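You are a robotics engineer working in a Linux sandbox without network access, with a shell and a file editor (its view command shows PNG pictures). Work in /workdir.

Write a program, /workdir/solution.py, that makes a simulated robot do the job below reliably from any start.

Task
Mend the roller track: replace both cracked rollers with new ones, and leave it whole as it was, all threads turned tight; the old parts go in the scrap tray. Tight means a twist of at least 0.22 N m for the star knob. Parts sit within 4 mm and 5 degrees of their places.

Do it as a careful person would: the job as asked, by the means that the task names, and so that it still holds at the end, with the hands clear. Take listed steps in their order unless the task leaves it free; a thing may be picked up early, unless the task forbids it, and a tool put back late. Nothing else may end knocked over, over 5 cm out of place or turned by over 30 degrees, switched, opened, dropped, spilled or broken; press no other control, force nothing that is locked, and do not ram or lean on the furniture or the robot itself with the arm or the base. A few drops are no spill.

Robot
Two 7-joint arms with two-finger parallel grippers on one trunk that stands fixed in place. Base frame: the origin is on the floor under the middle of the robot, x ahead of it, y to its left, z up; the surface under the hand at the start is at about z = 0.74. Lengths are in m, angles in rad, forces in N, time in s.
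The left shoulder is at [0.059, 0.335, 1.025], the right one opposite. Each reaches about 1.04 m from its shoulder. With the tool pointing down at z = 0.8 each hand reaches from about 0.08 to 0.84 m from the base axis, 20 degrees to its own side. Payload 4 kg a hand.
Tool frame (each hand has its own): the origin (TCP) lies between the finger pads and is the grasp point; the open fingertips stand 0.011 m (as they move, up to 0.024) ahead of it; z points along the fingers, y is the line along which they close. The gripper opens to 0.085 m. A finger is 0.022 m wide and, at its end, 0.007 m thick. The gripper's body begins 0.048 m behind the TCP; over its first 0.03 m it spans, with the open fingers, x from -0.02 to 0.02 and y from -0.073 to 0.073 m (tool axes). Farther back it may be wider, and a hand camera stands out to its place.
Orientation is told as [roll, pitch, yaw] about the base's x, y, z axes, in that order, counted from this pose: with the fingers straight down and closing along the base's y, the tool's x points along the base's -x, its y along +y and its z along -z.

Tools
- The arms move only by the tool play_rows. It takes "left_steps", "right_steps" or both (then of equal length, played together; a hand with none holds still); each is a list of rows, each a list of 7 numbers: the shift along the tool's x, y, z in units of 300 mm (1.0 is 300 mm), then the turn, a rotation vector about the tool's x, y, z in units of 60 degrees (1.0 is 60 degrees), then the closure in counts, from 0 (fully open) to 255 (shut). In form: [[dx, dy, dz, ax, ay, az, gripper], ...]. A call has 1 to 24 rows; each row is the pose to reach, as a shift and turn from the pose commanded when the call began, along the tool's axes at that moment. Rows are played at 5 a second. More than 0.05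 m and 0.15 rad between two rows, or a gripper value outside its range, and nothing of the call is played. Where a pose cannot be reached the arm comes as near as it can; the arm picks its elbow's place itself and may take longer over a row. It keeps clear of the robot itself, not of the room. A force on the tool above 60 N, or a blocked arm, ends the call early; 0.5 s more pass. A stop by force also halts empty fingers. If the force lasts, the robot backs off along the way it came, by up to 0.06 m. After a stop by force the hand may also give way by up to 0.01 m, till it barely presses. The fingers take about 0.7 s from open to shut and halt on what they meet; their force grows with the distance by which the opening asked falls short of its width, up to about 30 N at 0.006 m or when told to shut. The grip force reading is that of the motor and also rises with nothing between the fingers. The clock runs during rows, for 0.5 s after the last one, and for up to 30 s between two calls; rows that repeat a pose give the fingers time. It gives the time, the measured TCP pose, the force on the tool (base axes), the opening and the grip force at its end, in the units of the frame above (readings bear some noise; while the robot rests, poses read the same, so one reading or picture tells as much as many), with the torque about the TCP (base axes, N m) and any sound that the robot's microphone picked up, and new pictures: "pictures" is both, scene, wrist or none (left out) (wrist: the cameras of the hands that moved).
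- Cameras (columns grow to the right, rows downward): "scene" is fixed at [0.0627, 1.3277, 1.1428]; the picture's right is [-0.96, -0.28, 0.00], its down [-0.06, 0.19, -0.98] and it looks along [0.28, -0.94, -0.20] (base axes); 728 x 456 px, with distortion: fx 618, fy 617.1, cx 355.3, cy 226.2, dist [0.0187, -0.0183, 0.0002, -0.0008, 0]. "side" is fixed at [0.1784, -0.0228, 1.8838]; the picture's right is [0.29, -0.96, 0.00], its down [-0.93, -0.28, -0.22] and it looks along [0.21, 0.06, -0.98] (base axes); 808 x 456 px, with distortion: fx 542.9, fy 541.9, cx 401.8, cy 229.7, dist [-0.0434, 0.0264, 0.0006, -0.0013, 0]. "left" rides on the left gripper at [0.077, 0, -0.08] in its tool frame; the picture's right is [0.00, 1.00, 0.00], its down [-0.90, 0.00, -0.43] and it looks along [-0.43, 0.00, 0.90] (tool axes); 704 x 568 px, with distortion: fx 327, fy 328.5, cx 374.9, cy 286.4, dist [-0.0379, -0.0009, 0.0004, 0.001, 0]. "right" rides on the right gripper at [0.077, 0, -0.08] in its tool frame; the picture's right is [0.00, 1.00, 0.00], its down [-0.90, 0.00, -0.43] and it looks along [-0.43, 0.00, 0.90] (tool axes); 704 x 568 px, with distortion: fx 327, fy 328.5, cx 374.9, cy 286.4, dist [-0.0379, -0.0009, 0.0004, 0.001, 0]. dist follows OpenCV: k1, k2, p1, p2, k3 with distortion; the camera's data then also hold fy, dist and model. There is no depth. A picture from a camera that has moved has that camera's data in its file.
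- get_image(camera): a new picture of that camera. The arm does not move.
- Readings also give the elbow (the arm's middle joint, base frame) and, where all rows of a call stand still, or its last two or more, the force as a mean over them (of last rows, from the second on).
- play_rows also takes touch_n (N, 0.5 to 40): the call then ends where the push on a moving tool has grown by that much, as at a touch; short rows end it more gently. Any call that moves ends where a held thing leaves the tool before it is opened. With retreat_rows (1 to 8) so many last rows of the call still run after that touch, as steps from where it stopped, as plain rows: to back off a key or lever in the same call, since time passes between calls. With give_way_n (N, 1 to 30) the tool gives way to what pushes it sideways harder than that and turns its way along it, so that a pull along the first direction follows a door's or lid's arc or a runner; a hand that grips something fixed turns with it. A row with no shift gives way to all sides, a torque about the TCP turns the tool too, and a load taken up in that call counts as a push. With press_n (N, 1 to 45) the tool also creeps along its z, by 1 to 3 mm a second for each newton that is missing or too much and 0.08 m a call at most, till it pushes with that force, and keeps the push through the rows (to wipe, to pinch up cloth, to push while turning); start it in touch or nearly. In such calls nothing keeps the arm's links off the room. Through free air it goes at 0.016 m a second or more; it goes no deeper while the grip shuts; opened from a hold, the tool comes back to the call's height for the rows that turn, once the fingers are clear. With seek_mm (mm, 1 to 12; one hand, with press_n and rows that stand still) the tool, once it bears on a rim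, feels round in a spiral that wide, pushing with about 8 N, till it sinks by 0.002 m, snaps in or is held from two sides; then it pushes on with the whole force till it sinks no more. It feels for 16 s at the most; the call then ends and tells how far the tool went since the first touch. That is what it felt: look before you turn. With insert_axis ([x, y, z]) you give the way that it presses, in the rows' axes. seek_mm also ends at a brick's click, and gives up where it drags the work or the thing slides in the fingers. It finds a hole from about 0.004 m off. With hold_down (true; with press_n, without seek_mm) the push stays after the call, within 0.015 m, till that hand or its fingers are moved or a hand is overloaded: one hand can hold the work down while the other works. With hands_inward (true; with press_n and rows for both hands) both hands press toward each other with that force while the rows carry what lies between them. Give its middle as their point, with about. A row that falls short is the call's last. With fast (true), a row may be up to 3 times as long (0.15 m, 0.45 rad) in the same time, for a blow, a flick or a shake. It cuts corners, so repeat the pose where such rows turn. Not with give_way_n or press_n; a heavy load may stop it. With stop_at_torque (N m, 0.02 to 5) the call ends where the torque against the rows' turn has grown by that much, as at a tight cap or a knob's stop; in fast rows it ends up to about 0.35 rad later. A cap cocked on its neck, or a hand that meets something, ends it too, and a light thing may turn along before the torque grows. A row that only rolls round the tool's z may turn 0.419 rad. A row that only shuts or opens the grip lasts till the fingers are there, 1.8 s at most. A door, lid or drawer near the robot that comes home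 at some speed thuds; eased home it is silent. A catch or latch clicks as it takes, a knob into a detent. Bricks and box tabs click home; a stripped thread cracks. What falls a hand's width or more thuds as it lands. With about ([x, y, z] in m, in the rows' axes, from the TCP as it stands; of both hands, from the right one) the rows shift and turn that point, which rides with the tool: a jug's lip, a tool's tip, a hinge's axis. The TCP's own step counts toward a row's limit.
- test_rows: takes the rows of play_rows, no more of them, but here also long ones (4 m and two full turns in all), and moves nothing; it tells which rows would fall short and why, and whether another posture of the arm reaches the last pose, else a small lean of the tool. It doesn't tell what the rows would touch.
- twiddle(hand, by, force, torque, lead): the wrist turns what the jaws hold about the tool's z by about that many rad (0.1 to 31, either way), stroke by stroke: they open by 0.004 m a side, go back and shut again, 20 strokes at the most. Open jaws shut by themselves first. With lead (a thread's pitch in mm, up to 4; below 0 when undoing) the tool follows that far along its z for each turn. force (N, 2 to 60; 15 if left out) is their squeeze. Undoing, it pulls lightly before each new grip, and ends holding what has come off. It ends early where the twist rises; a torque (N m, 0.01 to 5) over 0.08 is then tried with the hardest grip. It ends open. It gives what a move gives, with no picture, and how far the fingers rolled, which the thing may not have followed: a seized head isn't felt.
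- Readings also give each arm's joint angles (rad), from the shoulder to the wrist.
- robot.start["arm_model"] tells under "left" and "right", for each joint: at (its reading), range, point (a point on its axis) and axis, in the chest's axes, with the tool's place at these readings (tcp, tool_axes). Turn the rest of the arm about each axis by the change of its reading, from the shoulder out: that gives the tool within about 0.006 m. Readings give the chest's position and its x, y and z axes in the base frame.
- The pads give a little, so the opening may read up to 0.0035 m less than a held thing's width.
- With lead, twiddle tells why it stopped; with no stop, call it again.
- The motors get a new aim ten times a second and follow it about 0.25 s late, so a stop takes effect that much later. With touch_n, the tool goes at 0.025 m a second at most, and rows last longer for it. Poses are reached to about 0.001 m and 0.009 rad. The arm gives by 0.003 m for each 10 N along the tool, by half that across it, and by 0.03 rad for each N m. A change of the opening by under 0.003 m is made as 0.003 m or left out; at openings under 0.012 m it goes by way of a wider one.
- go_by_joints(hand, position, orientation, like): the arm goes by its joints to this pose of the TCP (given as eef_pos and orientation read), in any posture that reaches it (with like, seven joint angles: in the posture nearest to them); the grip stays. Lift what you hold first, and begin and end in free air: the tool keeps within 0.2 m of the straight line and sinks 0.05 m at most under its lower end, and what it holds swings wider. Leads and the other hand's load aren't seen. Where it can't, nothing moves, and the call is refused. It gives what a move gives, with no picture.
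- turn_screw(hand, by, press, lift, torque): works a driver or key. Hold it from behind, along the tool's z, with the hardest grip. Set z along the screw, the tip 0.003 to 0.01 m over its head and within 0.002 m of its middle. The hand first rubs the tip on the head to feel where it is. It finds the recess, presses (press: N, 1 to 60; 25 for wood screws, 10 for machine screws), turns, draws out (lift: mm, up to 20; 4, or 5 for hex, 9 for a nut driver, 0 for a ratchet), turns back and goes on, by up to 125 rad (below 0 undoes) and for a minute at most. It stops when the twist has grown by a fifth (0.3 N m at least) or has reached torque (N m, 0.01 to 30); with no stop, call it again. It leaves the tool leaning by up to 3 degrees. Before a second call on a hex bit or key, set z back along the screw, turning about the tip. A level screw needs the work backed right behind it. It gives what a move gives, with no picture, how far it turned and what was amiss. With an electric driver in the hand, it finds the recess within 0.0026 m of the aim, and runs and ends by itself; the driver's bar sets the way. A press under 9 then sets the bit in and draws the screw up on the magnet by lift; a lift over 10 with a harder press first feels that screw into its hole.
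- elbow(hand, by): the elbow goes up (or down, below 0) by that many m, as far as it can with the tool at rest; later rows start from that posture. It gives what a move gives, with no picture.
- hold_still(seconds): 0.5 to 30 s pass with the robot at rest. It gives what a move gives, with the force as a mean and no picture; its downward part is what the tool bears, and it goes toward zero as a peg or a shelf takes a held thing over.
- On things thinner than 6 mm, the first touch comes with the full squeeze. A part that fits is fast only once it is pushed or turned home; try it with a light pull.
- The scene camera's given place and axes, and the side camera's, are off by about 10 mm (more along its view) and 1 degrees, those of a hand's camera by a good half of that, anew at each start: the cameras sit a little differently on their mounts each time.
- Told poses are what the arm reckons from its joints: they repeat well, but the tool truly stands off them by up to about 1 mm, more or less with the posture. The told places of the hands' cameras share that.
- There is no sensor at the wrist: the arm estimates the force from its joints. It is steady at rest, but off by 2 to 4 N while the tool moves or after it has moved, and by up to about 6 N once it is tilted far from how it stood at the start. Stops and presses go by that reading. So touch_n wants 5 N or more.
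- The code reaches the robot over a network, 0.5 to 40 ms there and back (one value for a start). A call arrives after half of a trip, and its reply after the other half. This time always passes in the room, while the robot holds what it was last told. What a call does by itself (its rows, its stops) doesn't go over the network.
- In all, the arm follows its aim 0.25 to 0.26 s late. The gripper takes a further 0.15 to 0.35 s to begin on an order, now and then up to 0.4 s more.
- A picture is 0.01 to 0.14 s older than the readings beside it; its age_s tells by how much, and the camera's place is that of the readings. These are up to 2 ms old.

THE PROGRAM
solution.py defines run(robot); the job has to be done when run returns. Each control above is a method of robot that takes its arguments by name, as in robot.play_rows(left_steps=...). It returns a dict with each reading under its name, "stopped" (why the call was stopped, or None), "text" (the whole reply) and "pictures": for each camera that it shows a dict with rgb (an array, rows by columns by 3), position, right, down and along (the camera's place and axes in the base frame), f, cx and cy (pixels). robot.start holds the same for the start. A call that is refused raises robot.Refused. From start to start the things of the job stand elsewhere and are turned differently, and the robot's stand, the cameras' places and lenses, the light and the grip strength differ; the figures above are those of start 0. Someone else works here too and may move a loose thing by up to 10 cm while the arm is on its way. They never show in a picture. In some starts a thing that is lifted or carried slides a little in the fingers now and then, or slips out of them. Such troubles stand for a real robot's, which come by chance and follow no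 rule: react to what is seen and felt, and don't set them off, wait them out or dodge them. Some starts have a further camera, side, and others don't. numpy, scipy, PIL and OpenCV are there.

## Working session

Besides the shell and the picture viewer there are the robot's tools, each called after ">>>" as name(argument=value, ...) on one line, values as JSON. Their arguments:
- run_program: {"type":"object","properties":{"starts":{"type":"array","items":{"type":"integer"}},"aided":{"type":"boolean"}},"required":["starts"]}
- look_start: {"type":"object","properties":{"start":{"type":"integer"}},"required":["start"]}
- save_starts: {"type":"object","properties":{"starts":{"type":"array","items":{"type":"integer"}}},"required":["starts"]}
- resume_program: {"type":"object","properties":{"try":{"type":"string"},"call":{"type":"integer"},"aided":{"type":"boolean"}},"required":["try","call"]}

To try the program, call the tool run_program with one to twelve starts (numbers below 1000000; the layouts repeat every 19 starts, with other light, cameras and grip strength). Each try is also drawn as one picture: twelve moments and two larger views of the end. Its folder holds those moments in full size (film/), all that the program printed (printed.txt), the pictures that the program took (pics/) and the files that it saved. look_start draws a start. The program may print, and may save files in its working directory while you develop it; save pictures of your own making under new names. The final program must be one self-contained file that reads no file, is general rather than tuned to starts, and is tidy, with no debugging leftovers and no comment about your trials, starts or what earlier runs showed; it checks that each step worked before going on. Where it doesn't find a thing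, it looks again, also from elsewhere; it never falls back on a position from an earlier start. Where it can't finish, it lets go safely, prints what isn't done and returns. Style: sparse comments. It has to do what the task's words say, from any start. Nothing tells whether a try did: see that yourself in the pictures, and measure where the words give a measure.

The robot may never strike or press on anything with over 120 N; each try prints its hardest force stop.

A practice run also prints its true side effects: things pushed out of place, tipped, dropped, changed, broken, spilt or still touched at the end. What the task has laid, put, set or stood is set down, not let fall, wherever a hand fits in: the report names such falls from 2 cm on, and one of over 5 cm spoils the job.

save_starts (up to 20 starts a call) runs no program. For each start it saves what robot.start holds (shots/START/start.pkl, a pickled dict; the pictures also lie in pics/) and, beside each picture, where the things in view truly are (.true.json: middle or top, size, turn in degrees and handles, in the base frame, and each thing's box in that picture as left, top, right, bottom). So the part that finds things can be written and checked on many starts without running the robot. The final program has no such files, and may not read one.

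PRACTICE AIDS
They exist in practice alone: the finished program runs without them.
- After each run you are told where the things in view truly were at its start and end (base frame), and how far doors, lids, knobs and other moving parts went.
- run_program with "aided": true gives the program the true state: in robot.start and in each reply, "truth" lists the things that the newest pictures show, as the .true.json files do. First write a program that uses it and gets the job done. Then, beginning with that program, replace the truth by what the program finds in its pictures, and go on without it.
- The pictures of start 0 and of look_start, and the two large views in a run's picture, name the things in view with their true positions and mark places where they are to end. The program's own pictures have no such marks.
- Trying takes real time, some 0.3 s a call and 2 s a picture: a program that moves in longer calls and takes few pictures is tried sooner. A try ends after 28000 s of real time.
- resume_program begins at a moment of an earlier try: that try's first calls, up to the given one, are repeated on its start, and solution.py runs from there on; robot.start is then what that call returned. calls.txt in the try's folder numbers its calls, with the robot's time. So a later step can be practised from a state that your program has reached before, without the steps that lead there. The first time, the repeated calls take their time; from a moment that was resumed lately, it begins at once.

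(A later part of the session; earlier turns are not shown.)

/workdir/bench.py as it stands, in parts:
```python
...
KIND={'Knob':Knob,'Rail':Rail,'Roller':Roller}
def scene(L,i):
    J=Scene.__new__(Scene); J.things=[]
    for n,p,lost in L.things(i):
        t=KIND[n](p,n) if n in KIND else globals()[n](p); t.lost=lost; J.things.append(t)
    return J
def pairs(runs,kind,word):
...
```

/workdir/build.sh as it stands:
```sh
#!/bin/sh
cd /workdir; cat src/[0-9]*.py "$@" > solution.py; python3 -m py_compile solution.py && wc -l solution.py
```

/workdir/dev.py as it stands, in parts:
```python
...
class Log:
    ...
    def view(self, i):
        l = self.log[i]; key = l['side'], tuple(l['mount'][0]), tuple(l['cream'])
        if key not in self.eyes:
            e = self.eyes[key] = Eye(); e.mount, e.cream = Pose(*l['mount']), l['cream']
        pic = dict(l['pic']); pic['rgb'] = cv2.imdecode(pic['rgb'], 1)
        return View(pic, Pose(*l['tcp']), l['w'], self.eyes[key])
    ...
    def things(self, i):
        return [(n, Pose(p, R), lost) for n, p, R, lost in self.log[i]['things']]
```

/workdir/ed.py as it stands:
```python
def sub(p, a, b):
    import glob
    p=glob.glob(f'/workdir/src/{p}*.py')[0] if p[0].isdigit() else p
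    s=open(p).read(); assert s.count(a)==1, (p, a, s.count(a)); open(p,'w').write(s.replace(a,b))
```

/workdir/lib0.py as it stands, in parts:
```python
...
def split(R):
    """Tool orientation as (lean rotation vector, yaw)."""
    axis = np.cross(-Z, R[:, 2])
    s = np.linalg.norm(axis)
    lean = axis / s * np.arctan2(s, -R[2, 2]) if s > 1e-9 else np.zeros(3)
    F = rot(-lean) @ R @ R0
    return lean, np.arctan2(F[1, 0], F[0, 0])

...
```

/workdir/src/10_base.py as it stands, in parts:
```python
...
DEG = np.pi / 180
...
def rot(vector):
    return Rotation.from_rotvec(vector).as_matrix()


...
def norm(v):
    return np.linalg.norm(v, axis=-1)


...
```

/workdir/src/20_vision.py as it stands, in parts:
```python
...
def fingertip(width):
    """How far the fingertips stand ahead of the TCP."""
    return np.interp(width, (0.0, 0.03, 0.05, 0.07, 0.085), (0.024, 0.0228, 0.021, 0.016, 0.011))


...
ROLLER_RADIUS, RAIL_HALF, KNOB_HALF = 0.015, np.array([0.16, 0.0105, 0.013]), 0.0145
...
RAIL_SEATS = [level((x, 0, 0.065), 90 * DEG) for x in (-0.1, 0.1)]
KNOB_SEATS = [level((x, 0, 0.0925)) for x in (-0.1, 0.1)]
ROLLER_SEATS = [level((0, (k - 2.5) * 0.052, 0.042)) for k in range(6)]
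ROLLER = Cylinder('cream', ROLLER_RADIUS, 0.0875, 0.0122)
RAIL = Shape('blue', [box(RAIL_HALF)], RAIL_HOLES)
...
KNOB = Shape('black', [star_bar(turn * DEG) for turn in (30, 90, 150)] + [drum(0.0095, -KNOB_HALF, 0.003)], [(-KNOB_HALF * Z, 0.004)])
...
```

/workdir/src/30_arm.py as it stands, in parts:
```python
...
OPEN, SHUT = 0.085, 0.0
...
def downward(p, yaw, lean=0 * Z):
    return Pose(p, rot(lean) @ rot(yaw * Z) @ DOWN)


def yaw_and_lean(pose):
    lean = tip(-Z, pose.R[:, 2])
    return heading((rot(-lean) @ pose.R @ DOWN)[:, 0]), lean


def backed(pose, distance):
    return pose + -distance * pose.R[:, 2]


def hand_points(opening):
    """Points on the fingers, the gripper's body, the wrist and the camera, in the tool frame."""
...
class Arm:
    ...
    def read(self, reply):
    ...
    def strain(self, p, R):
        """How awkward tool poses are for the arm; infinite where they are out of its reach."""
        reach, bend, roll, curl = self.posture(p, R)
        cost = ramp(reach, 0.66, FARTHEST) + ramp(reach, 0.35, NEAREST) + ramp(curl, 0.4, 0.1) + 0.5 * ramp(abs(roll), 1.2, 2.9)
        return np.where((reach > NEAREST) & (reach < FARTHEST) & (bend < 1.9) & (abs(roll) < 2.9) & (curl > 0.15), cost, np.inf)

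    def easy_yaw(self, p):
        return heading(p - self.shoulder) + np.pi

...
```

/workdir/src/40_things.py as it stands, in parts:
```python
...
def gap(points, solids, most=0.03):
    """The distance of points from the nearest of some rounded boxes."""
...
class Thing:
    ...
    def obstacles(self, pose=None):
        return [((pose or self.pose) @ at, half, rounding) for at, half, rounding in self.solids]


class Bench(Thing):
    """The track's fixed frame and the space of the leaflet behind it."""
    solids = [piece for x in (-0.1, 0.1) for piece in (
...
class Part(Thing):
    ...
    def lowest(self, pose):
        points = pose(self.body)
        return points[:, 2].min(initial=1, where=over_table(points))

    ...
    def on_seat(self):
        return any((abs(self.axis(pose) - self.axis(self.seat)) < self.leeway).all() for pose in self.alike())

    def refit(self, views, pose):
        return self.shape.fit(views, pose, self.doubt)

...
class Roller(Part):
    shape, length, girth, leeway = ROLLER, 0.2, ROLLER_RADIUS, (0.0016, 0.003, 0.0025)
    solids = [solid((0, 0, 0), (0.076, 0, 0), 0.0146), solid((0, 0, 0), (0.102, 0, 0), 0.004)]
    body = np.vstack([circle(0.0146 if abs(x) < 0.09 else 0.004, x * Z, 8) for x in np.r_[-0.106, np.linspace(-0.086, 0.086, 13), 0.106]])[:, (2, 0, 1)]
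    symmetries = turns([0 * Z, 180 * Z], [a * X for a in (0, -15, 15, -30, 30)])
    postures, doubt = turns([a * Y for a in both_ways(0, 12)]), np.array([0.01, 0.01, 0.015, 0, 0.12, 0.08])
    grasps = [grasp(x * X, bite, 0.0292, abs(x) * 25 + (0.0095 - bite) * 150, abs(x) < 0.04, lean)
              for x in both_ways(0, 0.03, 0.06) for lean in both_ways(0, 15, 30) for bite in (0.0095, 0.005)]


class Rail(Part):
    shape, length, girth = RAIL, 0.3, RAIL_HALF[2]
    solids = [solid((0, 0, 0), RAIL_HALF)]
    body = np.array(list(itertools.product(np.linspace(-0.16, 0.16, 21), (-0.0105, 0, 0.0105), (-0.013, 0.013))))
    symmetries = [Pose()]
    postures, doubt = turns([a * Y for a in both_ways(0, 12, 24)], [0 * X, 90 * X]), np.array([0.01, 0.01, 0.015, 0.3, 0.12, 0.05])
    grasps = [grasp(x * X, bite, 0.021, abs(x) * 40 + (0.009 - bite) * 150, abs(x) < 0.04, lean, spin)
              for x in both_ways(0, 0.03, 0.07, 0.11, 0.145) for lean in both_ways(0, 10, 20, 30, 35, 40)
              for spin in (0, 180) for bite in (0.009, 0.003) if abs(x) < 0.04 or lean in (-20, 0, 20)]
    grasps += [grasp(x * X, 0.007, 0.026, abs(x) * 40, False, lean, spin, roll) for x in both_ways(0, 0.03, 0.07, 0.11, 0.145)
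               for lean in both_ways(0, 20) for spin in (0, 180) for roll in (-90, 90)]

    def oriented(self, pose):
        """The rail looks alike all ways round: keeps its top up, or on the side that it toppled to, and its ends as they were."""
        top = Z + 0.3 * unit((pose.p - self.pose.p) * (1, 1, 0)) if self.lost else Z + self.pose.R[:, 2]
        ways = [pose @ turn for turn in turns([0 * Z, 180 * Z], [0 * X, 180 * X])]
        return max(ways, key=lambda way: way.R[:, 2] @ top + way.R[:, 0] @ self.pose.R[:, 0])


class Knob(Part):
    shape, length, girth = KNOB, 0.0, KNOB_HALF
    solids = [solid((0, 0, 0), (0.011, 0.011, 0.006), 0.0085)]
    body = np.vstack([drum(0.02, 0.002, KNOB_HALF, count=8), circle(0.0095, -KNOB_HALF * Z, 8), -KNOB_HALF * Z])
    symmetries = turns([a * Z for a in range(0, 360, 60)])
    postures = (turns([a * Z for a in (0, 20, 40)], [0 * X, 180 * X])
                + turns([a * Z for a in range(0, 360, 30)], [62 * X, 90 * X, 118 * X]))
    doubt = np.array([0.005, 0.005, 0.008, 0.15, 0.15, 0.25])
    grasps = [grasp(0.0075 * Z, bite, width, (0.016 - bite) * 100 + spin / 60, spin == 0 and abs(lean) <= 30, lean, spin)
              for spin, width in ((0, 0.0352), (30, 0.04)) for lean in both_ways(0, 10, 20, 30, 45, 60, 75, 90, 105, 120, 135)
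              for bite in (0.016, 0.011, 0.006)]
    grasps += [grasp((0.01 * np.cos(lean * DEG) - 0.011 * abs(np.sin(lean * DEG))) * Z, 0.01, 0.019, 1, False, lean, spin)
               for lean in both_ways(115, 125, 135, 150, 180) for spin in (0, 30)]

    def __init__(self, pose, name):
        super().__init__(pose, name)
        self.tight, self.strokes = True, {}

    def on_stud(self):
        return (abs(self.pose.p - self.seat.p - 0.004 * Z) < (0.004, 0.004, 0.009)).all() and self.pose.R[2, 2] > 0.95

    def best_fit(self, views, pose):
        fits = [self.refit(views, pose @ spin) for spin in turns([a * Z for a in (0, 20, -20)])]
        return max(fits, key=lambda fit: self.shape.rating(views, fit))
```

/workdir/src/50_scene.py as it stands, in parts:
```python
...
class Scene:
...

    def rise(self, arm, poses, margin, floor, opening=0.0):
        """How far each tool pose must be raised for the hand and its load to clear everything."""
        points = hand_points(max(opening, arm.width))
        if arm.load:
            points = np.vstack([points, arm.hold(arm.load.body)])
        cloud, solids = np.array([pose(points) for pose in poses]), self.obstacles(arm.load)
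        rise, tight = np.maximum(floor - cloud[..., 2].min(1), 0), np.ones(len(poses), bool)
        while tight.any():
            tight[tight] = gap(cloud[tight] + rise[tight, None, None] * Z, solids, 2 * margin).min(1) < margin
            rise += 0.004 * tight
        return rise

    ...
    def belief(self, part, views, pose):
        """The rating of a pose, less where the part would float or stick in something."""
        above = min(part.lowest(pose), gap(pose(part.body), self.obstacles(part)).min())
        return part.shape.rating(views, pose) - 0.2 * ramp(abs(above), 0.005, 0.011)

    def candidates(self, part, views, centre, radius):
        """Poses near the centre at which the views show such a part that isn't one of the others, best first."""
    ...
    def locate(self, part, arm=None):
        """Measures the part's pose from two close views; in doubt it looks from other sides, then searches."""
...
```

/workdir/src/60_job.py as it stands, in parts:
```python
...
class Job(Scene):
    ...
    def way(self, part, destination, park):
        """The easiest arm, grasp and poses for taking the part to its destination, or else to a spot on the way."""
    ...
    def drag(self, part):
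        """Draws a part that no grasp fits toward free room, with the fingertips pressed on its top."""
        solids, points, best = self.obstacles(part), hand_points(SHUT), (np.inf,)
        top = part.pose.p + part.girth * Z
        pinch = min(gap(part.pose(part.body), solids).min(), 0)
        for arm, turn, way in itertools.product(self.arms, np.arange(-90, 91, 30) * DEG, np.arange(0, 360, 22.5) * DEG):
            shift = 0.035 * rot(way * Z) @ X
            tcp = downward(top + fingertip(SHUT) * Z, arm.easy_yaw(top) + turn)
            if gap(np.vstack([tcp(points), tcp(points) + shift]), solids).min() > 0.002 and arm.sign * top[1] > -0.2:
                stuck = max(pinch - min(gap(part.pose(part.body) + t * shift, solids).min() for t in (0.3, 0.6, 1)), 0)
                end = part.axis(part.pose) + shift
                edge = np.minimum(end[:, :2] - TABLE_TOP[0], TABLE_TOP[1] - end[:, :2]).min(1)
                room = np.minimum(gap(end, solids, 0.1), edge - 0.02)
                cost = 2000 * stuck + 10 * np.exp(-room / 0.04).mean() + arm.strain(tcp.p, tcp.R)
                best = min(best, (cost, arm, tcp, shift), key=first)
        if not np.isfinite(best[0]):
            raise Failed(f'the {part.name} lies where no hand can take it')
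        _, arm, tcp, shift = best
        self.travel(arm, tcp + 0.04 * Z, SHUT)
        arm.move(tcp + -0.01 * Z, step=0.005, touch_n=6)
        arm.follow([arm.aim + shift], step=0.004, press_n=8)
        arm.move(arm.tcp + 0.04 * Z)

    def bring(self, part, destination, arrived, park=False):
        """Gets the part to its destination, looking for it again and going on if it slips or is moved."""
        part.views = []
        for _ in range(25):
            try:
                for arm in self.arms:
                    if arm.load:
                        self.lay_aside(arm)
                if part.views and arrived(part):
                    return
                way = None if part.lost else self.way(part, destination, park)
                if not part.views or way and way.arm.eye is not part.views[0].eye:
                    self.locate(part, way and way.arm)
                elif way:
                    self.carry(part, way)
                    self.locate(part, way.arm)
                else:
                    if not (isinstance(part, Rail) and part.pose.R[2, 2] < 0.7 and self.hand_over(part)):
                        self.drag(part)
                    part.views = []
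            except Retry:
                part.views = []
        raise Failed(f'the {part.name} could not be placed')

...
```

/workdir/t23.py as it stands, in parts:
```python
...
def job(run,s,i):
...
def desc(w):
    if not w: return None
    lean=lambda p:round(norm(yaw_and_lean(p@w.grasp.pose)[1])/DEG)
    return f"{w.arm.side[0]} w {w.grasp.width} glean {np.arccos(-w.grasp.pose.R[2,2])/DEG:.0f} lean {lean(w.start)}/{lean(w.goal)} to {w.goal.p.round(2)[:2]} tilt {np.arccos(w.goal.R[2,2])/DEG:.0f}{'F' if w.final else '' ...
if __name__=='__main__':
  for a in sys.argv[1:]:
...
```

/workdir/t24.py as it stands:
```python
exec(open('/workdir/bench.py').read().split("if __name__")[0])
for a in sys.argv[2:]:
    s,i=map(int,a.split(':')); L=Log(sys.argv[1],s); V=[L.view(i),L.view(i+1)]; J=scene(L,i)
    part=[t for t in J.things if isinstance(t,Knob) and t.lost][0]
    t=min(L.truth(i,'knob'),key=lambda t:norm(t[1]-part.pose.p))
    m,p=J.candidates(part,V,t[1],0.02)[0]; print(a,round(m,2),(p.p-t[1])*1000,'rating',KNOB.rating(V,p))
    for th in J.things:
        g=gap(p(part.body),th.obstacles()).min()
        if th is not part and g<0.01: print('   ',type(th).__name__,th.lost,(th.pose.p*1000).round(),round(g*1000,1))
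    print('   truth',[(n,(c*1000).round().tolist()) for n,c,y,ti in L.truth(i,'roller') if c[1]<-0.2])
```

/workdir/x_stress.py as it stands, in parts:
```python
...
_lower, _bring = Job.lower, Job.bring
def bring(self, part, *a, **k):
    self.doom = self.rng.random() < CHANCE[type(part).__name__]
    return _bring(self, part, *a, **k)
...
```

View /workdir/pics/t.png

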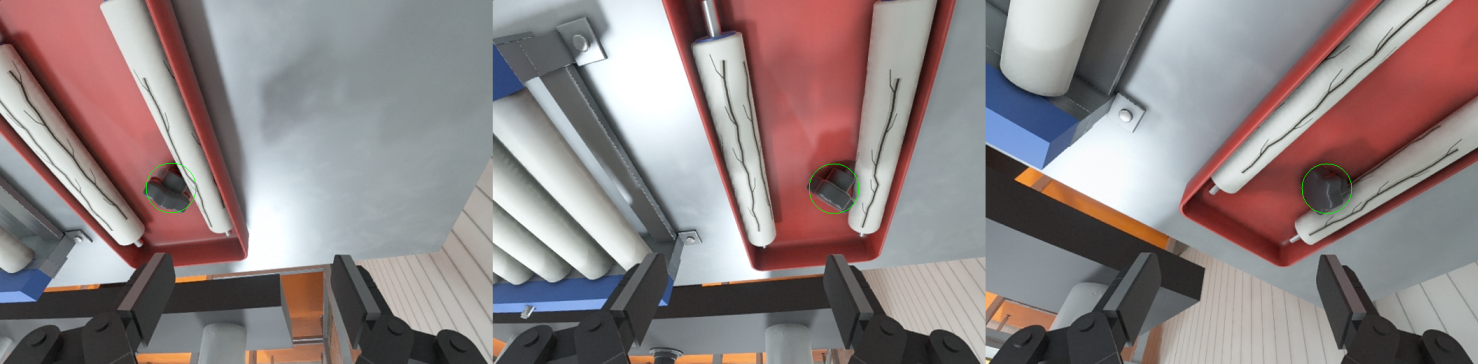

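```bash
cd /workdir && export OMP_NUM_THREADS=1; cp -r src src_bak2; cat > e.py <<'E'
from ed import sub
sub('40', '''        return [((pose or self.pose) @ at, half, rounding) for at, half, rounding in self.solids]
''', '''        return [((pose or self.pose) @ at, half, rounding) for at, half, rounding in self.solids]

    def loose(self):
        return False
''')
sub('40', '''    def refit(self, views, pose):
        return self.shape.fit''', '''    def loose(self):
        return not self.on_seat()

    def refit(self, views, pose):
        return self.shape.fit''')
sub('40', "shape, length, girth, leeway = ROLLER, 0.2, ROLLER_RADIUS, (0.0016, 0.003, 0.0025)", "shape, length, leeway = ROLLER, 0.2, (0.0016, 0.003, 0.0025)")
sub('40', "shape, length, girth = RAIL, 0.3, RAIL_HALF[2]", "shape, length = RAIL, 0.3")
sub('40', "shape, length, girth = KNOB, 0.0, KNOB_HALF", "shape, length = KNOB, 0.0")
sub('40', '''* Z, 0.01, 0.019, 1, False, lean, spin)
               for lean in both_ways(115, 125, 135, 150, 180) for spin in (0, 30)]''', '''* Z, bite, 0.019, 4 - 300 * bite, False, lean, spin)
               for lean in both_ways(105, 115, 125, 135, 150, 180) for spin in (0, 30) for bite in (0.01, 0.006)]''')
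sub('50', '''        """The rating of a pose, less where the part would float or stick in something."""
        above = min(part.lowest(pose), gap(pose(part.body), self.obstacles(part)).min())
''', '''        """The rating of a pose, less where the part would float or stick in something that can't have given way."""
        above = min(part.lowest(pose), *(max(apart, 0) if thing.loose() else apart for thing, apart in self.neighbours(part, pose)))
''')
sub('50', '''    def rise(self, arm''', '''    def neighbours(self, part, pose):
        """The other things, each with its distance from the part."""
        return [(thing, gap(pose(part.body), thing.obstacles()).min()) for thing in self.things if thing is not part and not thing.lost]

    def rise(self, arm''')
sub('60', '''                if not part.views or way and way.arm.eye is not part.views[0].eye:
''', '''                if part.lost:
                    self.recover(part)
                elif not part.views or way and way.arm.eye is not part.views[0].eye:
''')
sub('60', '''    def bring(self''', '''    def recover(self, part):
        """Finds a part that fell, and the loose things that it may have pushed."""
        self.locate(part)
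        for thing, apart in self.neighbours(part, part.pose):
            if apart < 0.025 and thing.loose():
                self.locate(thing)

    def bring(self''')
sub('60', '''        solids, points, best = self.obstacles(part), hand_points(SHUT), (np.inf,)
        top = part.pose.p + part.girth * Z
        pinch = min(gap(part.pose(part.body), solids).min(), 0)
''', '''        solids, points, body, best = self.obstacles(part), hand_points(SHUT), part.pose(part.body), (np.inf,)
        top = np.r_[part.pose.p[:2], body[norm(body - part.pose.p) < 0.026, 2].max()]
        pinch = min(gap(body, solids).min(), 0)
''')
sub('60', "gap(part.pose(part.body) + t * shift, solids)", "gap(body + t * shift, solids)")
sub('60', "step=0.004, press_n=8)", "step=0.002, press_n=7)")
E
python3 e.py; cat >> t23.py <<'E'
E
cat > t25.py <<'E'
exec(open('/workdir/t23.py').read().split("if __name__=='__main__'")[0])
# knob cases: planner result for the located poses
for s,idx in ((306,(151,157,161,165,167,169,173,179,181,185,187)),(302,(37,))):
    for i in idx:
        L,J=job('027',s,i)
        part=J.knobs[0]
        if s==302:
            V=[L.view(36),L.view(37)]; part.pose=J.candidates(part,V,np.array([-.097,-.223,.016]),.02)[0][1]; part.lost=False
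        w=J.way(part,J.at_seat,False); print(s,i,(part.pose.p*1000).round(),round(np.arccos(part.pose.R[2,2])/DEG),desc(w))
        if not w:
            J.travel=lambda arm,t,o: (print('   drag',arm.side,t.p.round(3),round(yaw_and_lean(t)[0]/DEG)),1/0)
            try: J.drag(part)
            except Exception as e: print('  ',repr(e))
E
python3 t25.py; python3 t24.py 027 300:125 301:130 308:111 | grep rating
```

```text
306 151 [-11. -53.  53.] 122 l w 0.019 glean 105 lean 18/30 to [0.12 0.46] tilt 75
306 157 [ -3. -52.  56.] 119 l w 0.019 glean 105 lean 15/30 to [0.12 0.46] tilt 75
306 161 [ -3. -54.  55.] 127 l w 0.019 glean 115 lean 17/40 to [0.12 0.46] tilt 75
306 165 [ 30. -53.  54.] 119 None
   drag left [ 0.03 -0.05  0.13] 76
   ZeroDivisionError('division by zero')
306 167 [ 38. -53.  54.] 123 l w 0.019 glean 105 lean 20/30 to [0.12 0.46] tilt 75
306 169 [ 22. -54.  54.] 125 l w 0.019 glean 105 lean 20/30 to [0.12 0.46] tilt 75
306 173 [ 57. -52.  56.] 122 l w 0.019 glean 105 lean 18/30 to [0.12 0.46] tilt 75
306 179 [ 47. -53.  55.] 121 l w 0.019 glean 105 lean 18/30 to [0.12 0.46] tilt 75
306 181 [ 30. -54.  54.] 124 l w 0.019 glean 105 lean 19/30 to [0.12 0.46] tilt 75
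306 185 [ 60. -52.  55.] 116 None
   drag left [ 0.06 -0.05  0.14] 78
   ZeroDivisionError('division by zero')
306 187 [ 27. -54.  54.] 124 l w 0.019 glean 105 lean 20/30 to [0.12 0.46] tilt 75
302 37 [ -97. -223.   16.] 62 None
   Failed('the Knob lies where no hand can take it')
300:125 0.36 [ 0.17 -1.   -1.33] rating 0.5634854541903399
301:130 0.54 [ 0.32 -0.64 -0.12] rating 0.6444245356881892
308:111 0.4 [-0.28  0.17  1.28] rating 0.5647385187640936
```

```bash
cd /workdir && export OMP_NUM_THREADS=1; cat > e.py <<'E'
from ed import sub
sub('60', '''        for arm, turn, way in itertools.product(self.arms, np.arange(-90, 91, 30) * DEG, np.arange(0, 360, 22.5) * DEG):
            shift = 0.035 * rot(way * Z) @ X
            tcp = downward(top + fingertip(SHUT) * Z, arm.easy_yaw(top) + turn)
''', '''        for arm, turn, lean, way in itertools.product(self.arms, both_ways(0, 30, 60, 90), both_ways(0, 0.25), np.arange(0, 360, 22.5)):
            shift, yaw = 0.035 * rot(way * DEG * Z) @ X, arm.easy_yaw(top)
            tcp = backed(downward(top, yaw + turn * DEG, lean * rot(yaw * Z) @ Y), fingertip(SHUT)) + 0.011 * abs(lean) * Z
''')
sub('60', "+ arm.strain(tcp.p, tcp.R)\n                best", "+ arm.strain(tcp.p, tcp.R) + 8 * abs(lean)\n                best")
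sub('bench.py', "t.lost=lost; J.things.append(t)", "t.lost=lost; J.things.append(t)\n        if n in KIND: t.seat=min(dict(Knob=KNOB_SEATS,Rail=RAIL_SEATS,Roller=ROLLER_SEATS)[n],key=lambda s:norm(s.p-p.p))")
E
python3 e.py; time python3 t25.py | tail -4; python3 t24.py 027 300:125 301:130 308:111 | grep rating
```

```text
306 187 [ 27. -54.  54.] 124 l w 0.019 glean 105 lean 20/30 to [0.12 0.46] tilt 75
302 37 [ -97. -223.   16.] 62 None
   drag right [-0.09 -0.22  0.11] 140
   ZeroDivisionError('division by zero')
300:125 0.56 [ 0.17 -1.   -1.33] rating 0.5634854541903399
301:130 0.64 [ 0.32 -0.64 -0.12] rating 0.6444245356881892
308:111 0.56 [-0.28  0.17  1.28] rating 0.5647385187640936
real	0m20.965s
user	0m20.421s
sys	0m0.318s
```

```bash
cd /workdir && ls -d runs/026_* | tr '\n' ' '; ./build.sh tail.py
```

```text
runs/026_start201 runs/026_start202 runs/026_start203 runs/026_start204 runs/026_start205 runs/026_start206 runs/026_start212 runs/026_start213 runs/026_start214 runs/026_start217 runs/026_start218 runs/026_start219 1454 solution.py
```

>>> run_program(starts=[406,407,408,409,410,411,412,413,414,415,416,417], aided=true)

```text
start 406: the program ran to its end; ended at 1226 s after 796 calls; force stops 0; side effects: none; picture: runs/028_start406/film.png
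truly, at the start (base frame, m): roller middle [0.395, 0.11, 0.782], turned -90.0 degrees; roller middle [0.437, 0.385, 0.758], turned 173.0 degrees; roller middle [0.395, 0.006, 0.782], turned -90.0 degrees; roller middle [0.395, -0.046, 0.782], turned -90.0 degrees; roller middle [0.388, 0.243, 0.766], turned -108.0 degrees; roller middle [0.395, -0.15, 0.782], turned -90.0 degrees; guide rail middle [0.295, -0.02, 0.805], turned -90.0 degrees; guide rail middle [0.495, -0.02, 0.805], turned -90.0 degrees; star knob middle [0.295, -0.02, 0.832], turned -90.0 degrees; star knob middle [0.495, -0.02, 0.832], turned -90.0 degrees; cracked roller middle [0.395, 0.058, 0.782], turned -90.0 degrees; cracked roller middle [0.395, -0.098, 0.782], turned -90.0 degrees; track scrap top [0.395, -0.33, 0.744], turned -90.0 degrees; roller cradle middle [0.398, 0.273, 0.756], turned -108.0 degrees; scrap tray middle [0.395, -0.33, 0.757], turned -90.0 degrees; leaflet middle [0.678, -0.113, 0.873], turned -82.0 degrees
truly, at the end (base frame, m): roller middle [0.395, 0.11, 0.782], turned -90.0 degrees; roller middle [0.395, 0.058, 0.782], turned 90.0 degrees; roller middle [0.395, 0.006, 0.782], turned -90.0 degrees; roller middle [0.395, -0.046, 0.782], turned -90.0 degrees; roller middle [0.395, -0.098, 0.782], turned -90.0 degrees; roller middle [0.395, -0.15, 0.782], turned -90.0 degrees; guide rail middle [0.295, -0.02, 0.805], turned -90.0 degrees; guide rail middle [0.495, -0.02, 0.805], turned -90.0 degrees; star knob middle [0.295, -0.02, 0.832], turned 96.0 degrees; star knob middle [0.495, -0.02, 0.832], turned 80.0 degrees; cracked roller middle [0.408, -0.305, 0.759], turned -90.0 degrees; cracked roller middle [0.407, -0.355, 0.759], turned -90.0 degrees;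 track scrap top [0.395, -0.33, 0.744], turned -90.0 degrees; scrap tray middle [0.395, -0.33, 0.757], turned -90.0 degrees; roller cradle middle [0.398, 0.273, 0.756], turned -108.0 degrees

start 407: the program ran to its end; ended at 1270 s after 809 calls; force stops 0; side effects: none; picture: runs/028_start407/film.png
truly, at the start (base frame, m): roller middle [0.495, 0.21, 0.782], turned -90.0 degrees; roller middle [0.476, 0.507, 0.755], turned 68.0 degrees; roller middle [0.495, 0.106, 0.782], turned -90.0 degrees; roller middle [0.495, 0.054, 0.782], turned -90.0 degrees; roller middle [0.52, 0.29, 0.755], turned 93.0 degrees; roller middle [0.495, -0.05, 0.782], turned -90.0 degrees; guide rail middle [0.395, 0.08, 0.805], turned -90.0 degrees; guide rail middle [0.595, 0.08, 0.805], turned -90.0 degrees; star knob middle [0.395, 0.08, 0.832], turned -90.0 degrees; star knob middle [0.595, 0.08, 0.832], turned -90.0 degrees; cracked roller middle [0.495, 0.158, 0.782], turned -90.0 degrees; cracked roller middle [0.495, 0.002, 0.782], turned -90.0 degrees; track scrap top [0.495, -0.23, 0.744], turned -90.0 degrees; roller cradle middle [0.473, 0.365, 0.756], turned -86.0 degrees; scrap tray middle [0.495, -0.23, 0.757], turned -90.0 degrees; leaflet middle [0.775, 0.12, 0.873], turned -93.0 degrees
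truly, at the end (base frame, m): roller middle [0.495, 0.21, 0.782], turned -90.0 degrees; roller middle [0.495, 0.003, 0.782], turned 90.0 degrees; roller middle [0.495, 0.106, 0.782], turned -90.0 degrees; roller middle [0.495, 0.054, 0.782], turned -90.0 degrees; roller middle [0.495, 0.159, 0.782], turned 90.0 degrees; roller middle [0.495, -0.05, 0.782], turned -90.0 degrees; guide rail middle [0.395, 0.08, 0.805], turned -90.0 degrees; guide rail middle [0.595, 0.081, 0.805], turned -90.0 degrees; star knob middle [0.395, 0.08, 0.832], turned 76.0 degrees; star knob middle [0.595, 0.08, 0.832], turned 79.0 degrees; cracked roller middle [0.494, -0.252, 0.759], turned -90.0 degrees; cracked roller middle [0.494, -0.204, 0.759], turned -90.0 degrees; track scrap top [0.495, -0.23, 0.744], turned -90.0 degrees; scrap tray middle [0.495, -0.23, 0.757], turned -90.0 degrees; roller cradle middle [0.473, 0.365, 0.756], turned -86.0 degrees

start 408: the program ran to its end; ended at 1321 s after 870 calls; force stops 0; side effects: none; picture: runs/028_start408/film.png
truly, at the start (base frame, m): roller middle [0.445, 0.21, 0.782], turned -90.0 degrees; roller middle [0.336, 0.368, 0.76], turned 172.0 degrees; roller middle [0.445, 0.106, 0.782], turned -90.0 degrees; roller middle [0.445, 0.054, 0.782], turned -90.0 degrees; roller middle [0.601, 0.23, 0.755], turned 12.0 degrees; roller middle [0.445, -0.05, 0.782], turned -90.0 degrees; guide rail middle [0.345, 0.08, 0.805], turned -90.0 degrees; guide rail middle [0.545, 0.08, 0.805], turned -90.0 degrees; star knob middle [0.345, 0.08, 0.832], turned -90.0 degrees; star knob middle [0.545, 0.08, 0.832], turned -90.0 degrees; cracked roller middle [0.445, 0.158, 0.782], turned -90.0 degrees; cracked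 roller middle [0.445, 0.002, 0.782], turned -90.0 degrees; track scrap top [0.445, -0.23, 0.744], turned -90.0 degrees; roller cradle middle [0.37, 0.355, 0.756], turned -94.0 degrees; leaflet middle [0.787, 0.151, 0.873], turned -90.0 degrees; scrap tray middle [0.445, -0.23, 0.757], turned -90.0 degrees
truly, at the end (base frame, m): roller middle [0.445, 0.21, 0.782], turned -90.0 degrees; roller middle [0.445, 0.002, 0.782], turned 90.0 degrees; roller middle [0.445, 0.106, 0.782], turned -90.0 degrees; roller middle [0.445, 0.054, 0.782], turned -90.0 degrees; roller middle [0.445, 0.158, 0.782], turned -90.0 degrees; roller middle [0.445, -0.05, 0.782], turned -90.0 degrees; guide rail middle [0.344, 0.08, 0.805], turned -90.0 degrees; guide rail middle [0.545, 0.08, 0.805], turned -90.0 degrees; star knob middle [0.345, 0.08, 0.832], turned 99.0 degrees; star knob middle [0.545, 0.08, 0.832], turned 81.0 degrees; cracked roller middle [0.446, -0.205, 0.759], turned -90.0 degrees; cracked roller middle [0.446, -0.253, 0.759], turned -90.0 degrees; track scrap top [0.445, -0.23, 0.744], turned -90.0 degrees; scrap tray middle [0.445, -0.23, 0.757], turned -90.0 degrees; roller cradle middle [0.37, 0.355, 0.756], turned -94.0 degrees

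start 409: the program ran to its end; ended at 1228 s after 814 calls; force stops 0; side effects: none; picture: runs/028_start409/film.png
truly, at the start (base frame, m): roller middle [0.495, 0.21, 0.782], turned -90.0 degrees; roller middle [0.441, 0.476, 0.758], turned 145.0 degrees; roller middle [0.495, 0.106, 0.782], turned -90.0 degrees; roller middle [0.495, 0.054, 0.782], turned -90.0 degrees; roller middle [0.458, 0.348, 0.766], turned -92.0 degrees; roller middle [0.495, -0.05, 0.782], turned -90.0 degrees; guide rail middle [0.395, 0.08, 0.805], turned -90.0 degrees; guide rail middle [0.595, 0.08, 0.805], turned -90.0 degrees; star knob middle [0.395, 0.08, 0.832], turned -90.0 degrees; star knob middle [0.595, 0.08, 0.832], turned -90.0 degrees; cracked roller middle [0.495, 0.158, 0.782], turned -90.0 degrees; cracked roller middle [0.495, 0.002, 0.782], turned -90.0 degrees; track scrap top [0.495, -0.23, 0.744], turned -90.0 degrees; roller cradle middle [0.459, 0.38, 0.756], turned -92.0 degrees; scrap tray middle [0.495, -0.23, 0.757], turned -90.0 degrees; leaflet middle [0.796, -0.018, 0.873], turned -82.0 degrees
truly, at the end (base frame, m): roller middle [0.495, 0.21, 0.782], turned -90.0 degrees; roller middle [0.495, 0.158, 0.782], turned 90.0 degrees; roller middle [0.495, 0.106, 0.782], turned -90.0 degrees; roller middle [0.495, 0.054, 0.782], turned -90.0 degrees; roller middle [0.494, 0.002, 0.782], turned -90.0 degrees; roller middle [0.495, -0.05, 0.782], turned -90.0 degrees; guide rail middle [0.395, 0.08, 0.805], turned -90.0 degrees; guide rail middle [0.595, 0.08, 0.805], turned -90.0 degrees; star knob middle [0.395, 0.08, 0.832], turned 92.0 degrees; star knob middle [0.595, 0.08, 0.832], turned 77.0 degrees; cracked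 roller middle [0.495, -0.253, 0.759], turned -90.0 degrees; cracked roller middle [0.494, -0.205, 0.759], turned -90.0 degrees; track scrap top [0.495, -0.23, 0.744], turned -90.0 degrees; scrap tray middle [0.495, -0.23, 0.757], turned -90.0 degrees; roller cradle middle [0.459, 0.38, 0.756], turned -92.0 degrees

start 410: the program ran to its end; ended at 1337 s after 872 calls; force stops 0; side effects: none; picture: runs/028_start410/film.png
truly, at the start (base frame, m): roller middle [0.545, 0.21, 0.782], turned -90.0 degrees; roller middle [0.558, 0.507, 0.757], turned -28.0 degrees; roller middle [0.545, 0.106, 0.782], turned -90.0 degrees; roller middle [0.545, 0.054, 0.782], turned -90.0 degrees; roller middle [0.61, 0.277, 0.755], turned 84.0 degrees; roller middle [0.545, -0.05, 0.782], turned -90.0 degrees; guide rail middle [0.445, 0.08, 0.805], turned -90.0 degrees; guide rail middle [0.645, 0.08, 0.805], turned -90.0 degrees; star knob middle [0.445, 0.08, 0.832], turned -90.0 degrees; star knob middle [0.645, 0.08, 0.832], turned -90.0 degrees; cracked roller middle [0.545, 0.158, 0.782], turned -90.0 degrees; cracked roller middle [0.545, 0.002, 0.782], turned -90.0 degrees; track scrap top [0.545, -0.23, 0.744], turned -90.0 degrees; scrap tray middle [0.545, -0.23, 0.757], turned -90.0 degrees
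truly, at the end (base frame, m): roller middle [0.545, 0.21, 0.782], turned -90.0 degrees; roller middle [0.546, 0.159, 0.782], turned -90.0 degrees; roller middle [0.545, 0.105, 0.782], turned -90.0 degrees; roller middle [0.545, 0.054, 0.782], turned -90.0 degrees; roller middle [0.545, 0.002, 0.782], turned 90.0 degrees; roller middle [0.545, -0.05, 0.782], turned -90.0 degrees; guide rail middle [0.445, 0.08, 0.805], turned -90.0 degrees; guide rail middle [0.645, 0.08, 0.805], turned -90.0 degrees; star knob middle [0.445, 0.08, 0.832], turned 87.0 degrees; star knob middle [0.645, 0.08, 0.832], turned -107.0 degrees; cracked roller middle [0.545, -0.254, 0.759], turned -90.0 degrees; cracked roller middle [0.545, -0.205, 0.759], turned -90.0 degrees; track scrap top [0.545, -0.23, 0.744], turned -90.0 degrees; scrap tray middle [0.545, -0.23, 0.757], turned -90.0 degrees; roller cradle middle [0.588, 0.39, 0.756], turned -78.0 degrees

start 411: the program ran to its end; ended at 1236 s after 811 calls; force stops 0; side effects: none; picture: runs/028_start411/film.png
truly, at the start (base frame, m): roller middle [0.495, 0.21, 0.782], turned -90.0 degrees; roller middle [0.477, 0.503, 0.755], turned -81.0 degrees; roller middle [0.495, 0.106, 0.782], turned -90.0 degrees; roller middle [0.495, 0.054, 0.782], turned -90.0 degrees; roller middle [0.544, 0.3, 0.766], turned -78.0 degrees; roller middle [0.495, -0.05, 0.782], turned -90.0 degrees; guide rail middle [0.395, 0.08, 0.805], turned -90.0 degrees; guide rail middle [0.595, 0.08, 0.805], turned -90.0 degrees; star knob middle [0.395, 0.08, 0.832], turned -90.0 degrees; star knob middle [0.595, 0.08, 0.832], turned -90.0 degrees; cracked roller middle [0.495, 0.158, 0.782], turned -90.0 degrees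; cracked roller middle [0.495, 0.002, 0.782], turned -90.0 degrees; track scrap top [0.495, -0.23, 0.744], turned -90.0 degrees; roller cradle middle [0.537, 0.331, 0.756], turned -78.0 degrees; scrap tray middle [0.495, -0.23, 0.757], turned -90.0 degrees
truly, at the end (base frame, m): roller middle [0.495, 0.21, 0.782], turned -90.0 degrees; roller middle [0.495, 0.158, 0.782], turned -90.0 degrees; roller middle [0.495, 0.106, 0.782], turned -90.0 degrees; roller middle [0.495, 0.054, 0.782], turned -90.0 degrees; roller middle [0.495, 0.002, 0.782], turned -90.0 degrees; roller middle [0.495, -0.05, 0.782], turned -90.0 degrees; guide rail middle [0.395, 0.08, 0.805], turned -90.0 degrees; guide rail middle [0.596, 0.08, 0.805], turned -90.0 degrees; star knob middle [0.395, 0.08, 0.832], turned 88.0 degrees; star knob middle [0.595, 0.08, 0.832], turned 75.0 degrees; cracked roller middle [0.495, -0.206, 0.759], turned -90.0 degrees; cracked roller middle [0.495, -0.254, 0.759], turned -90.0 degrees; track scrap top [0.495, -0.23, 0.744], turned -90.0 degrees; scrap tray middle [0.495, -0.23, 0.757], turned -90.0 degrees; roller cradle middle [0.537, 0.331, 0.756], turned -78.0 degrees

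start 412: the program ran to its end; ended at 1243 s after 802 calls; force stops 0; side effects: none; picture: runs/028_start412/film.png
truly, at the start (base frame, m): roller middle [0.495, 0.16, 0.782], turned -90.0 degrees; roller middle [0.389, 0.406, 0.755], turned 58.0 degrees; roller middle [0.495, 0.056, 0.782], turned -90.0 degrees; roller middle [0.495, 0.004, 0.782], turned -90.0 degrees; roller middle [0.422, 0.257, 0.766], turned -93.0 degrees; roller middle [0.495, -0.1, 0.782], turned -90.0 degrees; guide rail middle [0.395, 0.03, 0.805], turned -90.0 degrees; guide rail middle [0.595, 0.03, 0.805], turned -90.0 degrees; star knob middle [0.395, 0.03, 0.832], turned -90.0 degrees; star knob middle [0.595, 0.03, 0.832], turned -90.0 degrees; cracked roller middle [0.495, 0.108, 0.782], turned -90.0 degrees; cracked roller middle [0.495, -0.048, 0.782], turned -90.0 degrees; track scrap top [0.495, -0.28, 0.744], turned -90.0 degrees; roller cradle middle [0.424, 0.289, 0.756], turned -93.0 degrees; scrap tray middle [0.495, -0.28, 0.757], turned -90.0 degrees
truly, at the end (base frame, m): roller middle [0.495, 0.16, 0.782], turned -90.0 degrees; roller middle [0.495, 0.108, 0.782], turned 90.0 degrees; roller middle [0.495, 0.056, 0.782], turned -90.0 degrees; roller middle [0.495, 0.004, 0.782], turned -90.0 degrees; roller middle [0.496, -0.048, 0.782], turned -90.0 degrees; roller middle [0.495, -0.1, 0.782], turned -90.0 degrees; guide rail middle [0.395, 0.03, 0.805], turned -90.0 degrees; guide rail middle [0.595, 0.03, 0.805], turned -90.0 degrees; star knob middle [0.395, 0.03, 0.832], turned 83.0 degrees; star knob middle [0.595, 0.03, 0.832], turned 71.0 degrees; cracked roller middle [0.495, -0.304, 0.759], turned -90.0 degrees; cracked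 roller middle [0.495, -0.255, 0.759], turned -90.0 degrees; track scrap top [0.495, -0.28, 0.744], turned -90.0 degrees; scrap tray middle [0.495, -0.28, 0.757], turned -90.0 degrees; roller cradle middle [0.424, 0.289, 0.756], turned -93.0 degrees

start 413: the program ran to its end; ended at 1266 s after 813 calls; force stops 0; side effects: none; picture: runs/028_start413/film.png
truly, at the start (base frame, m): roller middle [0.395, 0.21, 0.782], turned -90.0 degrees; roller middle [0.262, 0.302, 0.755], turned -78.0 degrees; roller middle [0.395, 0.106, 0.782], turned -90.0 degrees; roller middle [0.395, 0.054, 0.782], turned -90.0 degrees; roller middle [0.32, 0.365, 0.766], turned -87.0 degrees; roller middle [0.395, -0.05, 0.782], turned -90.0 degrees; guide rail middle [0.295, 0.08, 0.805], turned -90.0 degrees; guide rail middle [0.495, 0.08, 0.805], turned -90.0 degrees; star knob middle [0.295, 0.08, 0.832], turned -90.0 degrees; star knob middle [0.495, 0.08, 0.832], turned -90.0 degrees; cracked roller middle [0.395, 0.158, 0.782], turned -90.0 degrees; cracked roller middle [0.395, 0.002, 0.782], turned -90.0 degrees; track scrap top [0.395, -0.23, 0.744], turned -90.0 degrees; scrap tray middle [0.395, -0.23, 0.757], turned -90.0 degrees; leaflet middle [0.685, 0.154, 0.873], turned -85.0 degrees; roller cradle middle [0.318, 0.397, 0.756], turned -87.0 degrees
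truly, at the end (base frame, m): roller middle [0.395, 0.21, 0.782], turned -90.0 degrees; roller middle [0.395, 0.157, 0.782], turned -90.0 degrees; roller middle [0.395, 0.106, 0.782], turned -90.0 degrees; roller middle [0.395, 0.054, 0.782], turned -90.0 degrees; roller middle [0.395, 0.002, 0.782], turned -90.0 degrees; roller middle [0.395, -0.05, 0.782], turned -90.0 degrees; guide rail middle [0.295, 0.081, 0.805], turned -90.0 degrees; guide rail middle [0.496, 0.08, 0.805], turned -90.0 degrees; star knob middle [0.295, 0.08, 0.832], turned 93.0 degrees; star knob middle [0.495, 0.08, 0.832], turned 87.0 degrees; cracked roller middle [0.395, -0.254, 0.759], turned -90.0 degrees; cracked roller middle [0.395, -0.205, 0.759], turned -90.0 degrees; track scrap top [0.395, -0.23, 0.744], turned -90.0 degrees; scrap tray middle [0.395, -0.23, 0.757], turned -90.0 degrees; roller cradle middle [0.318, 0.398, 0.756], turned -87.0 degrees

start 414: the program ran to its end; ended at 1329 s after 867 calls; force stops 0; side effects: none; picture: runs/028_start414/film.png
truly, at the start (base frame, m): roller middle [0.495, 0.06, 0.782], turned -90.0 degrees; roller middle [0.392, 0.306, 0.755], turned 85.0 degrees; roller middle [0.495, -0.044, 0.782], turned -90.0 degrees; roller middle [0.495, -0.096, 0.782], turned -90.0 degrees; roller middle [0.416, 0.173, 0.766], turned -108.0 degrees; roller middle [0.495, -0.2, 0.782], turned -90.0 degrees; guide rail middle [0.395, -0.07, 0.805], turned -90.0 degrees; guide rail middle [0.595, -0.07, 0.805], turned -90.0 degrees; star knob middle [0.395, -0.07, 0.832], turned -90.0 degrees; star knob middle [0.595, -0.07, 0.832], turned -90.0 degrees; cracked roller middle [0.495, 0.008, 0.782], turned -90.0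 degrees; cracked roller middle [0.495, -0.148, 0.782], turned -90.0 degrees; track scrap top [0.495, -0.38, 0.744], turned -90.0 degrees; roller cradle middle [0.427, 0.203, 0.756], turned -108.0 degrees; scrap tray middle [0.495, -0.38, 0.757], turned -90.0 degrees
truly, at the end (base frame, m): roller middle [0.495, 0.06, 0.782], turned -90.0 degrees; roller middle [0.495, 0.008, 0.782], turned 90.0 degrees; roller middle [0.495, -0.044, 0.782], turned -90.0 degrees; roller middle [0.495, -0.096, 0.782], turned -90.0 degrees; roller middle [0.495, -0.148, 0.782], turned -90.0 degrees; roller middle [0.495, -0.2, 0.782], turned -90.0 degrees; guide rail middle [0.394, -0.07, 0.805], turned -90.0 degrees; guide rail middle [0.596, -0.07, 0.805], turned -90.0 degrees; star knob middle [0.395, -0.07, 0.832], turned 73.0 degrees; star knob middle [0.595, -0.07, 0.832], turned -111.0 degrees; cracked roller middle [0.495, -0.355, 0.759], turned -90.0 degrees; cracked roller middle [0.495, -0.405, 0.759], turned -90.0 degrees; track scrap top [0.495, -0.38, 0.744], turned -90.0 degrees; scrap tray middle [0.495, -0.38, 0.757], turned -90.0 degrees; roller cradle middle [0.427, 0.203, 0.756], turned -108.0 degrees

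start 415: the program ran to its end; ended at 1598 s after 1025 calls; force stops 0; side effects: none; picture: runs/028_start415/film.png
truly, at the start (base frame, m): roller middle [0.645, 0.16, 0.782], turned -90.0 degrees; roller middle [0.643, 0.333, 0.76], turned 8.0 degrees; roller middle [0.645, 0.056, 0.782], turned -90.0 degrees; roller middle [0.645, 0.004, 0.782], turned -90.0 degrees; roller middle [0.785, 0.238, 0.755], turned 179.0 degrees; roller middle [0.645, -0.1, 0.782], turned -90.0 degrees; guide rail middle [0.545, 0.03, 0.805], turned -90.0 degrees; guide rail middle [0.745, 0.03, 0.805], turned -90.0 degrees; star knob middle [0.545, 0.03, 0.832], turned -90.0 degrees; star knob middle [0.745, 0.03, 0.832], turned -90.0 degrees; cracked roller middle [0.645, 0.108, 0.782], turned -90.0 degrees; cracked roller middle [0.645, -0.048, 0.782], turned -90.0 degrees; track scrap top [0.645, -0.28, 0.744], turned -90.0 degrees; roller cradle middle [0.615, 0.33, 0.756], turned -88.0 degrees; scrap tray middle [0.645, -0.28, 0.757], turned -90.0 degrees
truly, at the end (base frame, m): roller middle [0.645, 0.16, 0.782], turned -90.0 degrees; roller middle [0.644, -0.048, 0.782], turned 90.0 degrees; roller middle [0.645, 0.056, 0.782], turned -90.0 degrees; roller middle [0.645, 0.004, 0.782], turned -90.0 degrees; roller middle [0.644, 0.108, 0.782], turned -90.0 degrees; roller middle [0.645, -0.1, 0.782], turned -90.0 degrees; guide rail middle [0.545, 0.03, 0.805], turned -90.0 degrees; guide rail middle [0.746, 0.03, 0.805], turned -90.0 degrees; star knob middle [0.545, 0.03, 0.832], turned 128.0 degrees; star knob middle [0.745, 0.03, 0.832], turned -75.0 degrees; cracked roller middle [0.644, -0.255, 0.759], turned -90.0 degrees; cracked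 roller middle [0.646, -0.304, 0.759], turned -90.0 degrees; track scrap top [0.645, -0.28, 0.744], turned -90.0 degrees; roller cradle middle [0.615, 0.33, 0.756], turned -88.0 degrees; scrap tray middle [0.645, -0.28, 0.757], turned -90.0 degrees

start 416: the program ran to its end; ended at 1220 s after 802 calls; force stops 0; side effects: none; picture: runs/028_start416/film.png
truly, at the start (base frame, m): roller middle [0.395, 0.11, 0.782], turned -90.0 degrees; roller middle [0.488, 0.375, 0.76], turned -51.0 degrees; roller middle [0.395, 0.006, 0.782], turned -90.0 degrees; roller middle [0.395, -0.046, 0.782], turned -90.0 degrees; roller middle [0.499, 0.235, 0.758], turned -100.0 degrees; roller middle [0.395, -0.15, 0.782], turned -90.0 degrees; guide rail middle [0.295, -0.02, 0.805], turned -90.0 degrees; guide rail middle [0.495, -0.02, 0.805], turned -90.0 degrees; star knob middle [0.295, -0.02, 0.832], turned -90.0 degrees; star knob middle [0.495, -0.02, 0.832], turned -90.0 degrees; cracked roller middle [0.395, 0.058, 0.782], turned -90.0 degrees; cracked roller middle [0.395, -0.098, 0.782], turned -90.0 degrees; track scrap top [0.395, -0.33, 0.744], turned -90.0 degrees; roller cradle middle [0.466, 0.312, 0.756], turned -77.0 degrees; leaflet middle [0.694, -0.042, 0.873], turned -88.0 degrees; scrap tray middle [0.395, -0.33, 0.757], turned -90.0 degrees
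truly, at the end (base frame, m): roller middle [0.395, 0.11, 0.782], turned -90.0 degrees; roller middle [0.395, -0.098, 0.782], turned -90.0 degrees; roller middle [0.395, 0.006, 0.782], turned -90.0 degrees; roller middle [0.395, -0.046, 0.782], turned -90.0 degrees; roller middle [0.396, 0.058, 0.782], turned -90.0 degrees; roller middle [0.395, -0.15, 0.782], turned -90.0 degrees; guide rail middle [0.295, -0.02, 0.805], turned -90.0 degrees; guide rail middle [0.495, -0.019, 0.805], turned -90.0 degrees; star knob middle [0.295, -0.02, 0.832], turned 96.0 degrees; star knob middle [0.495, -0.02, 0.832], turned -100.0 degrees; cracked roller middle [0.407, -0.306, 0.759], turned -90.0 degrees; cracked roller middle [0.407, -0.355, 0.759], turned -90.0 degrees; track scrap top [0.395, -0.33, 0.744], turned -90.0 degrees; roller cradle middle [0.466, 0.312, 0.756], turned -77.0 degrees; scrap tray middle [0.395, -0.33, 0.757], turned -90.0 degrees

start 417: the program ran to its end; ended at 1228 s after 811 calls; force stops 0; side effects: none; picture: runs/028_start417/film.png
truly, at the start (base frame, m): roller middle [0.395, 0.16, 0.782], turned -90.0 degrees; roller middle [0.46, 0.32, 0.766], turned -88.0 degrees; roller middle [0.395, 0.056, 0.782], turned -90.0 degrees; roller middle [0.395, 0.004, 0.782], turned -90.0 degrees; roller middle [0.432, 0.427, 0.755], turned 81.0 degrees; roller middle [0.395, -0.1, 0.782], turned -90.0 degrees; guide rail middle [0.295, 0.03, 0.805], turned -90.0 degrees; guide rail middle [0.495, 0.03, 0.805], turned -90.0 degrees; star knob middle [0.295, 0.03, 0.832], turned -90.0 degrees; star knob middle [0.495, 0.03, 0.832], turned -90.0 degrees; cracked roller middle [0.395, 0.108, 0.782], turned -90.0 degrees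; cracked roller middle [0.395, -0.048, 0.782], turned -90.0 degrees; track scrap top [0.395, -0.28, 0.744], turned -90.0 degrees; roller cradle middle [0.461, 0.288, 0.756], turned -88.0 degrees; leaflet middle [0.719, 0.107, 0.873], turned -79.0 degrees; scrap tray middle [0.395, -0.28, 0.757], turned -90.0 degrees
truly, at the end (base frame, m): roller middle [0.395, 0.16, 0.782], turned -90.0 degrees; roller middle [0.396, -0.048, 0.782], turned -90.0 degrees; roller middle [0.395, 0.056, 0.782], turned -90.0 degrees; roller middle [0.395, 0.004, 0.782], turned -90.0 degrees; roller middle [0.396, 0.108, 0.782], turned 90.0 degrees; roller middle [0.395, -0.1, 0.782], turned -90.0 degrees; guide rail middle [0.295, 0.03, 0.805], turned -90.0 degrees; guide rail middle [0.495, 0.031, 0.805], turned -90.0 degrees; star knob middle [0.295, 0.03, 0.832], turned 86.0 degrees; star knob middle [0.495, 0.03, 0.832], turned 84.0 degrees; cracked roller middle [0.407, -0.304, 0.759], turned -90.0 degrees; cracked roller middle [0.407, -0.256, 0.759], turned -90.0 degrees; track scrap top [0.395, -0.28, 0.744], turned -90.0 degrees; scrap tray middle [0.395, -0.28, 0.757], turned -90.0 degrees; roller cradle middle [0.461, 0.288, 0.756], turned -88.0 degrees
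```

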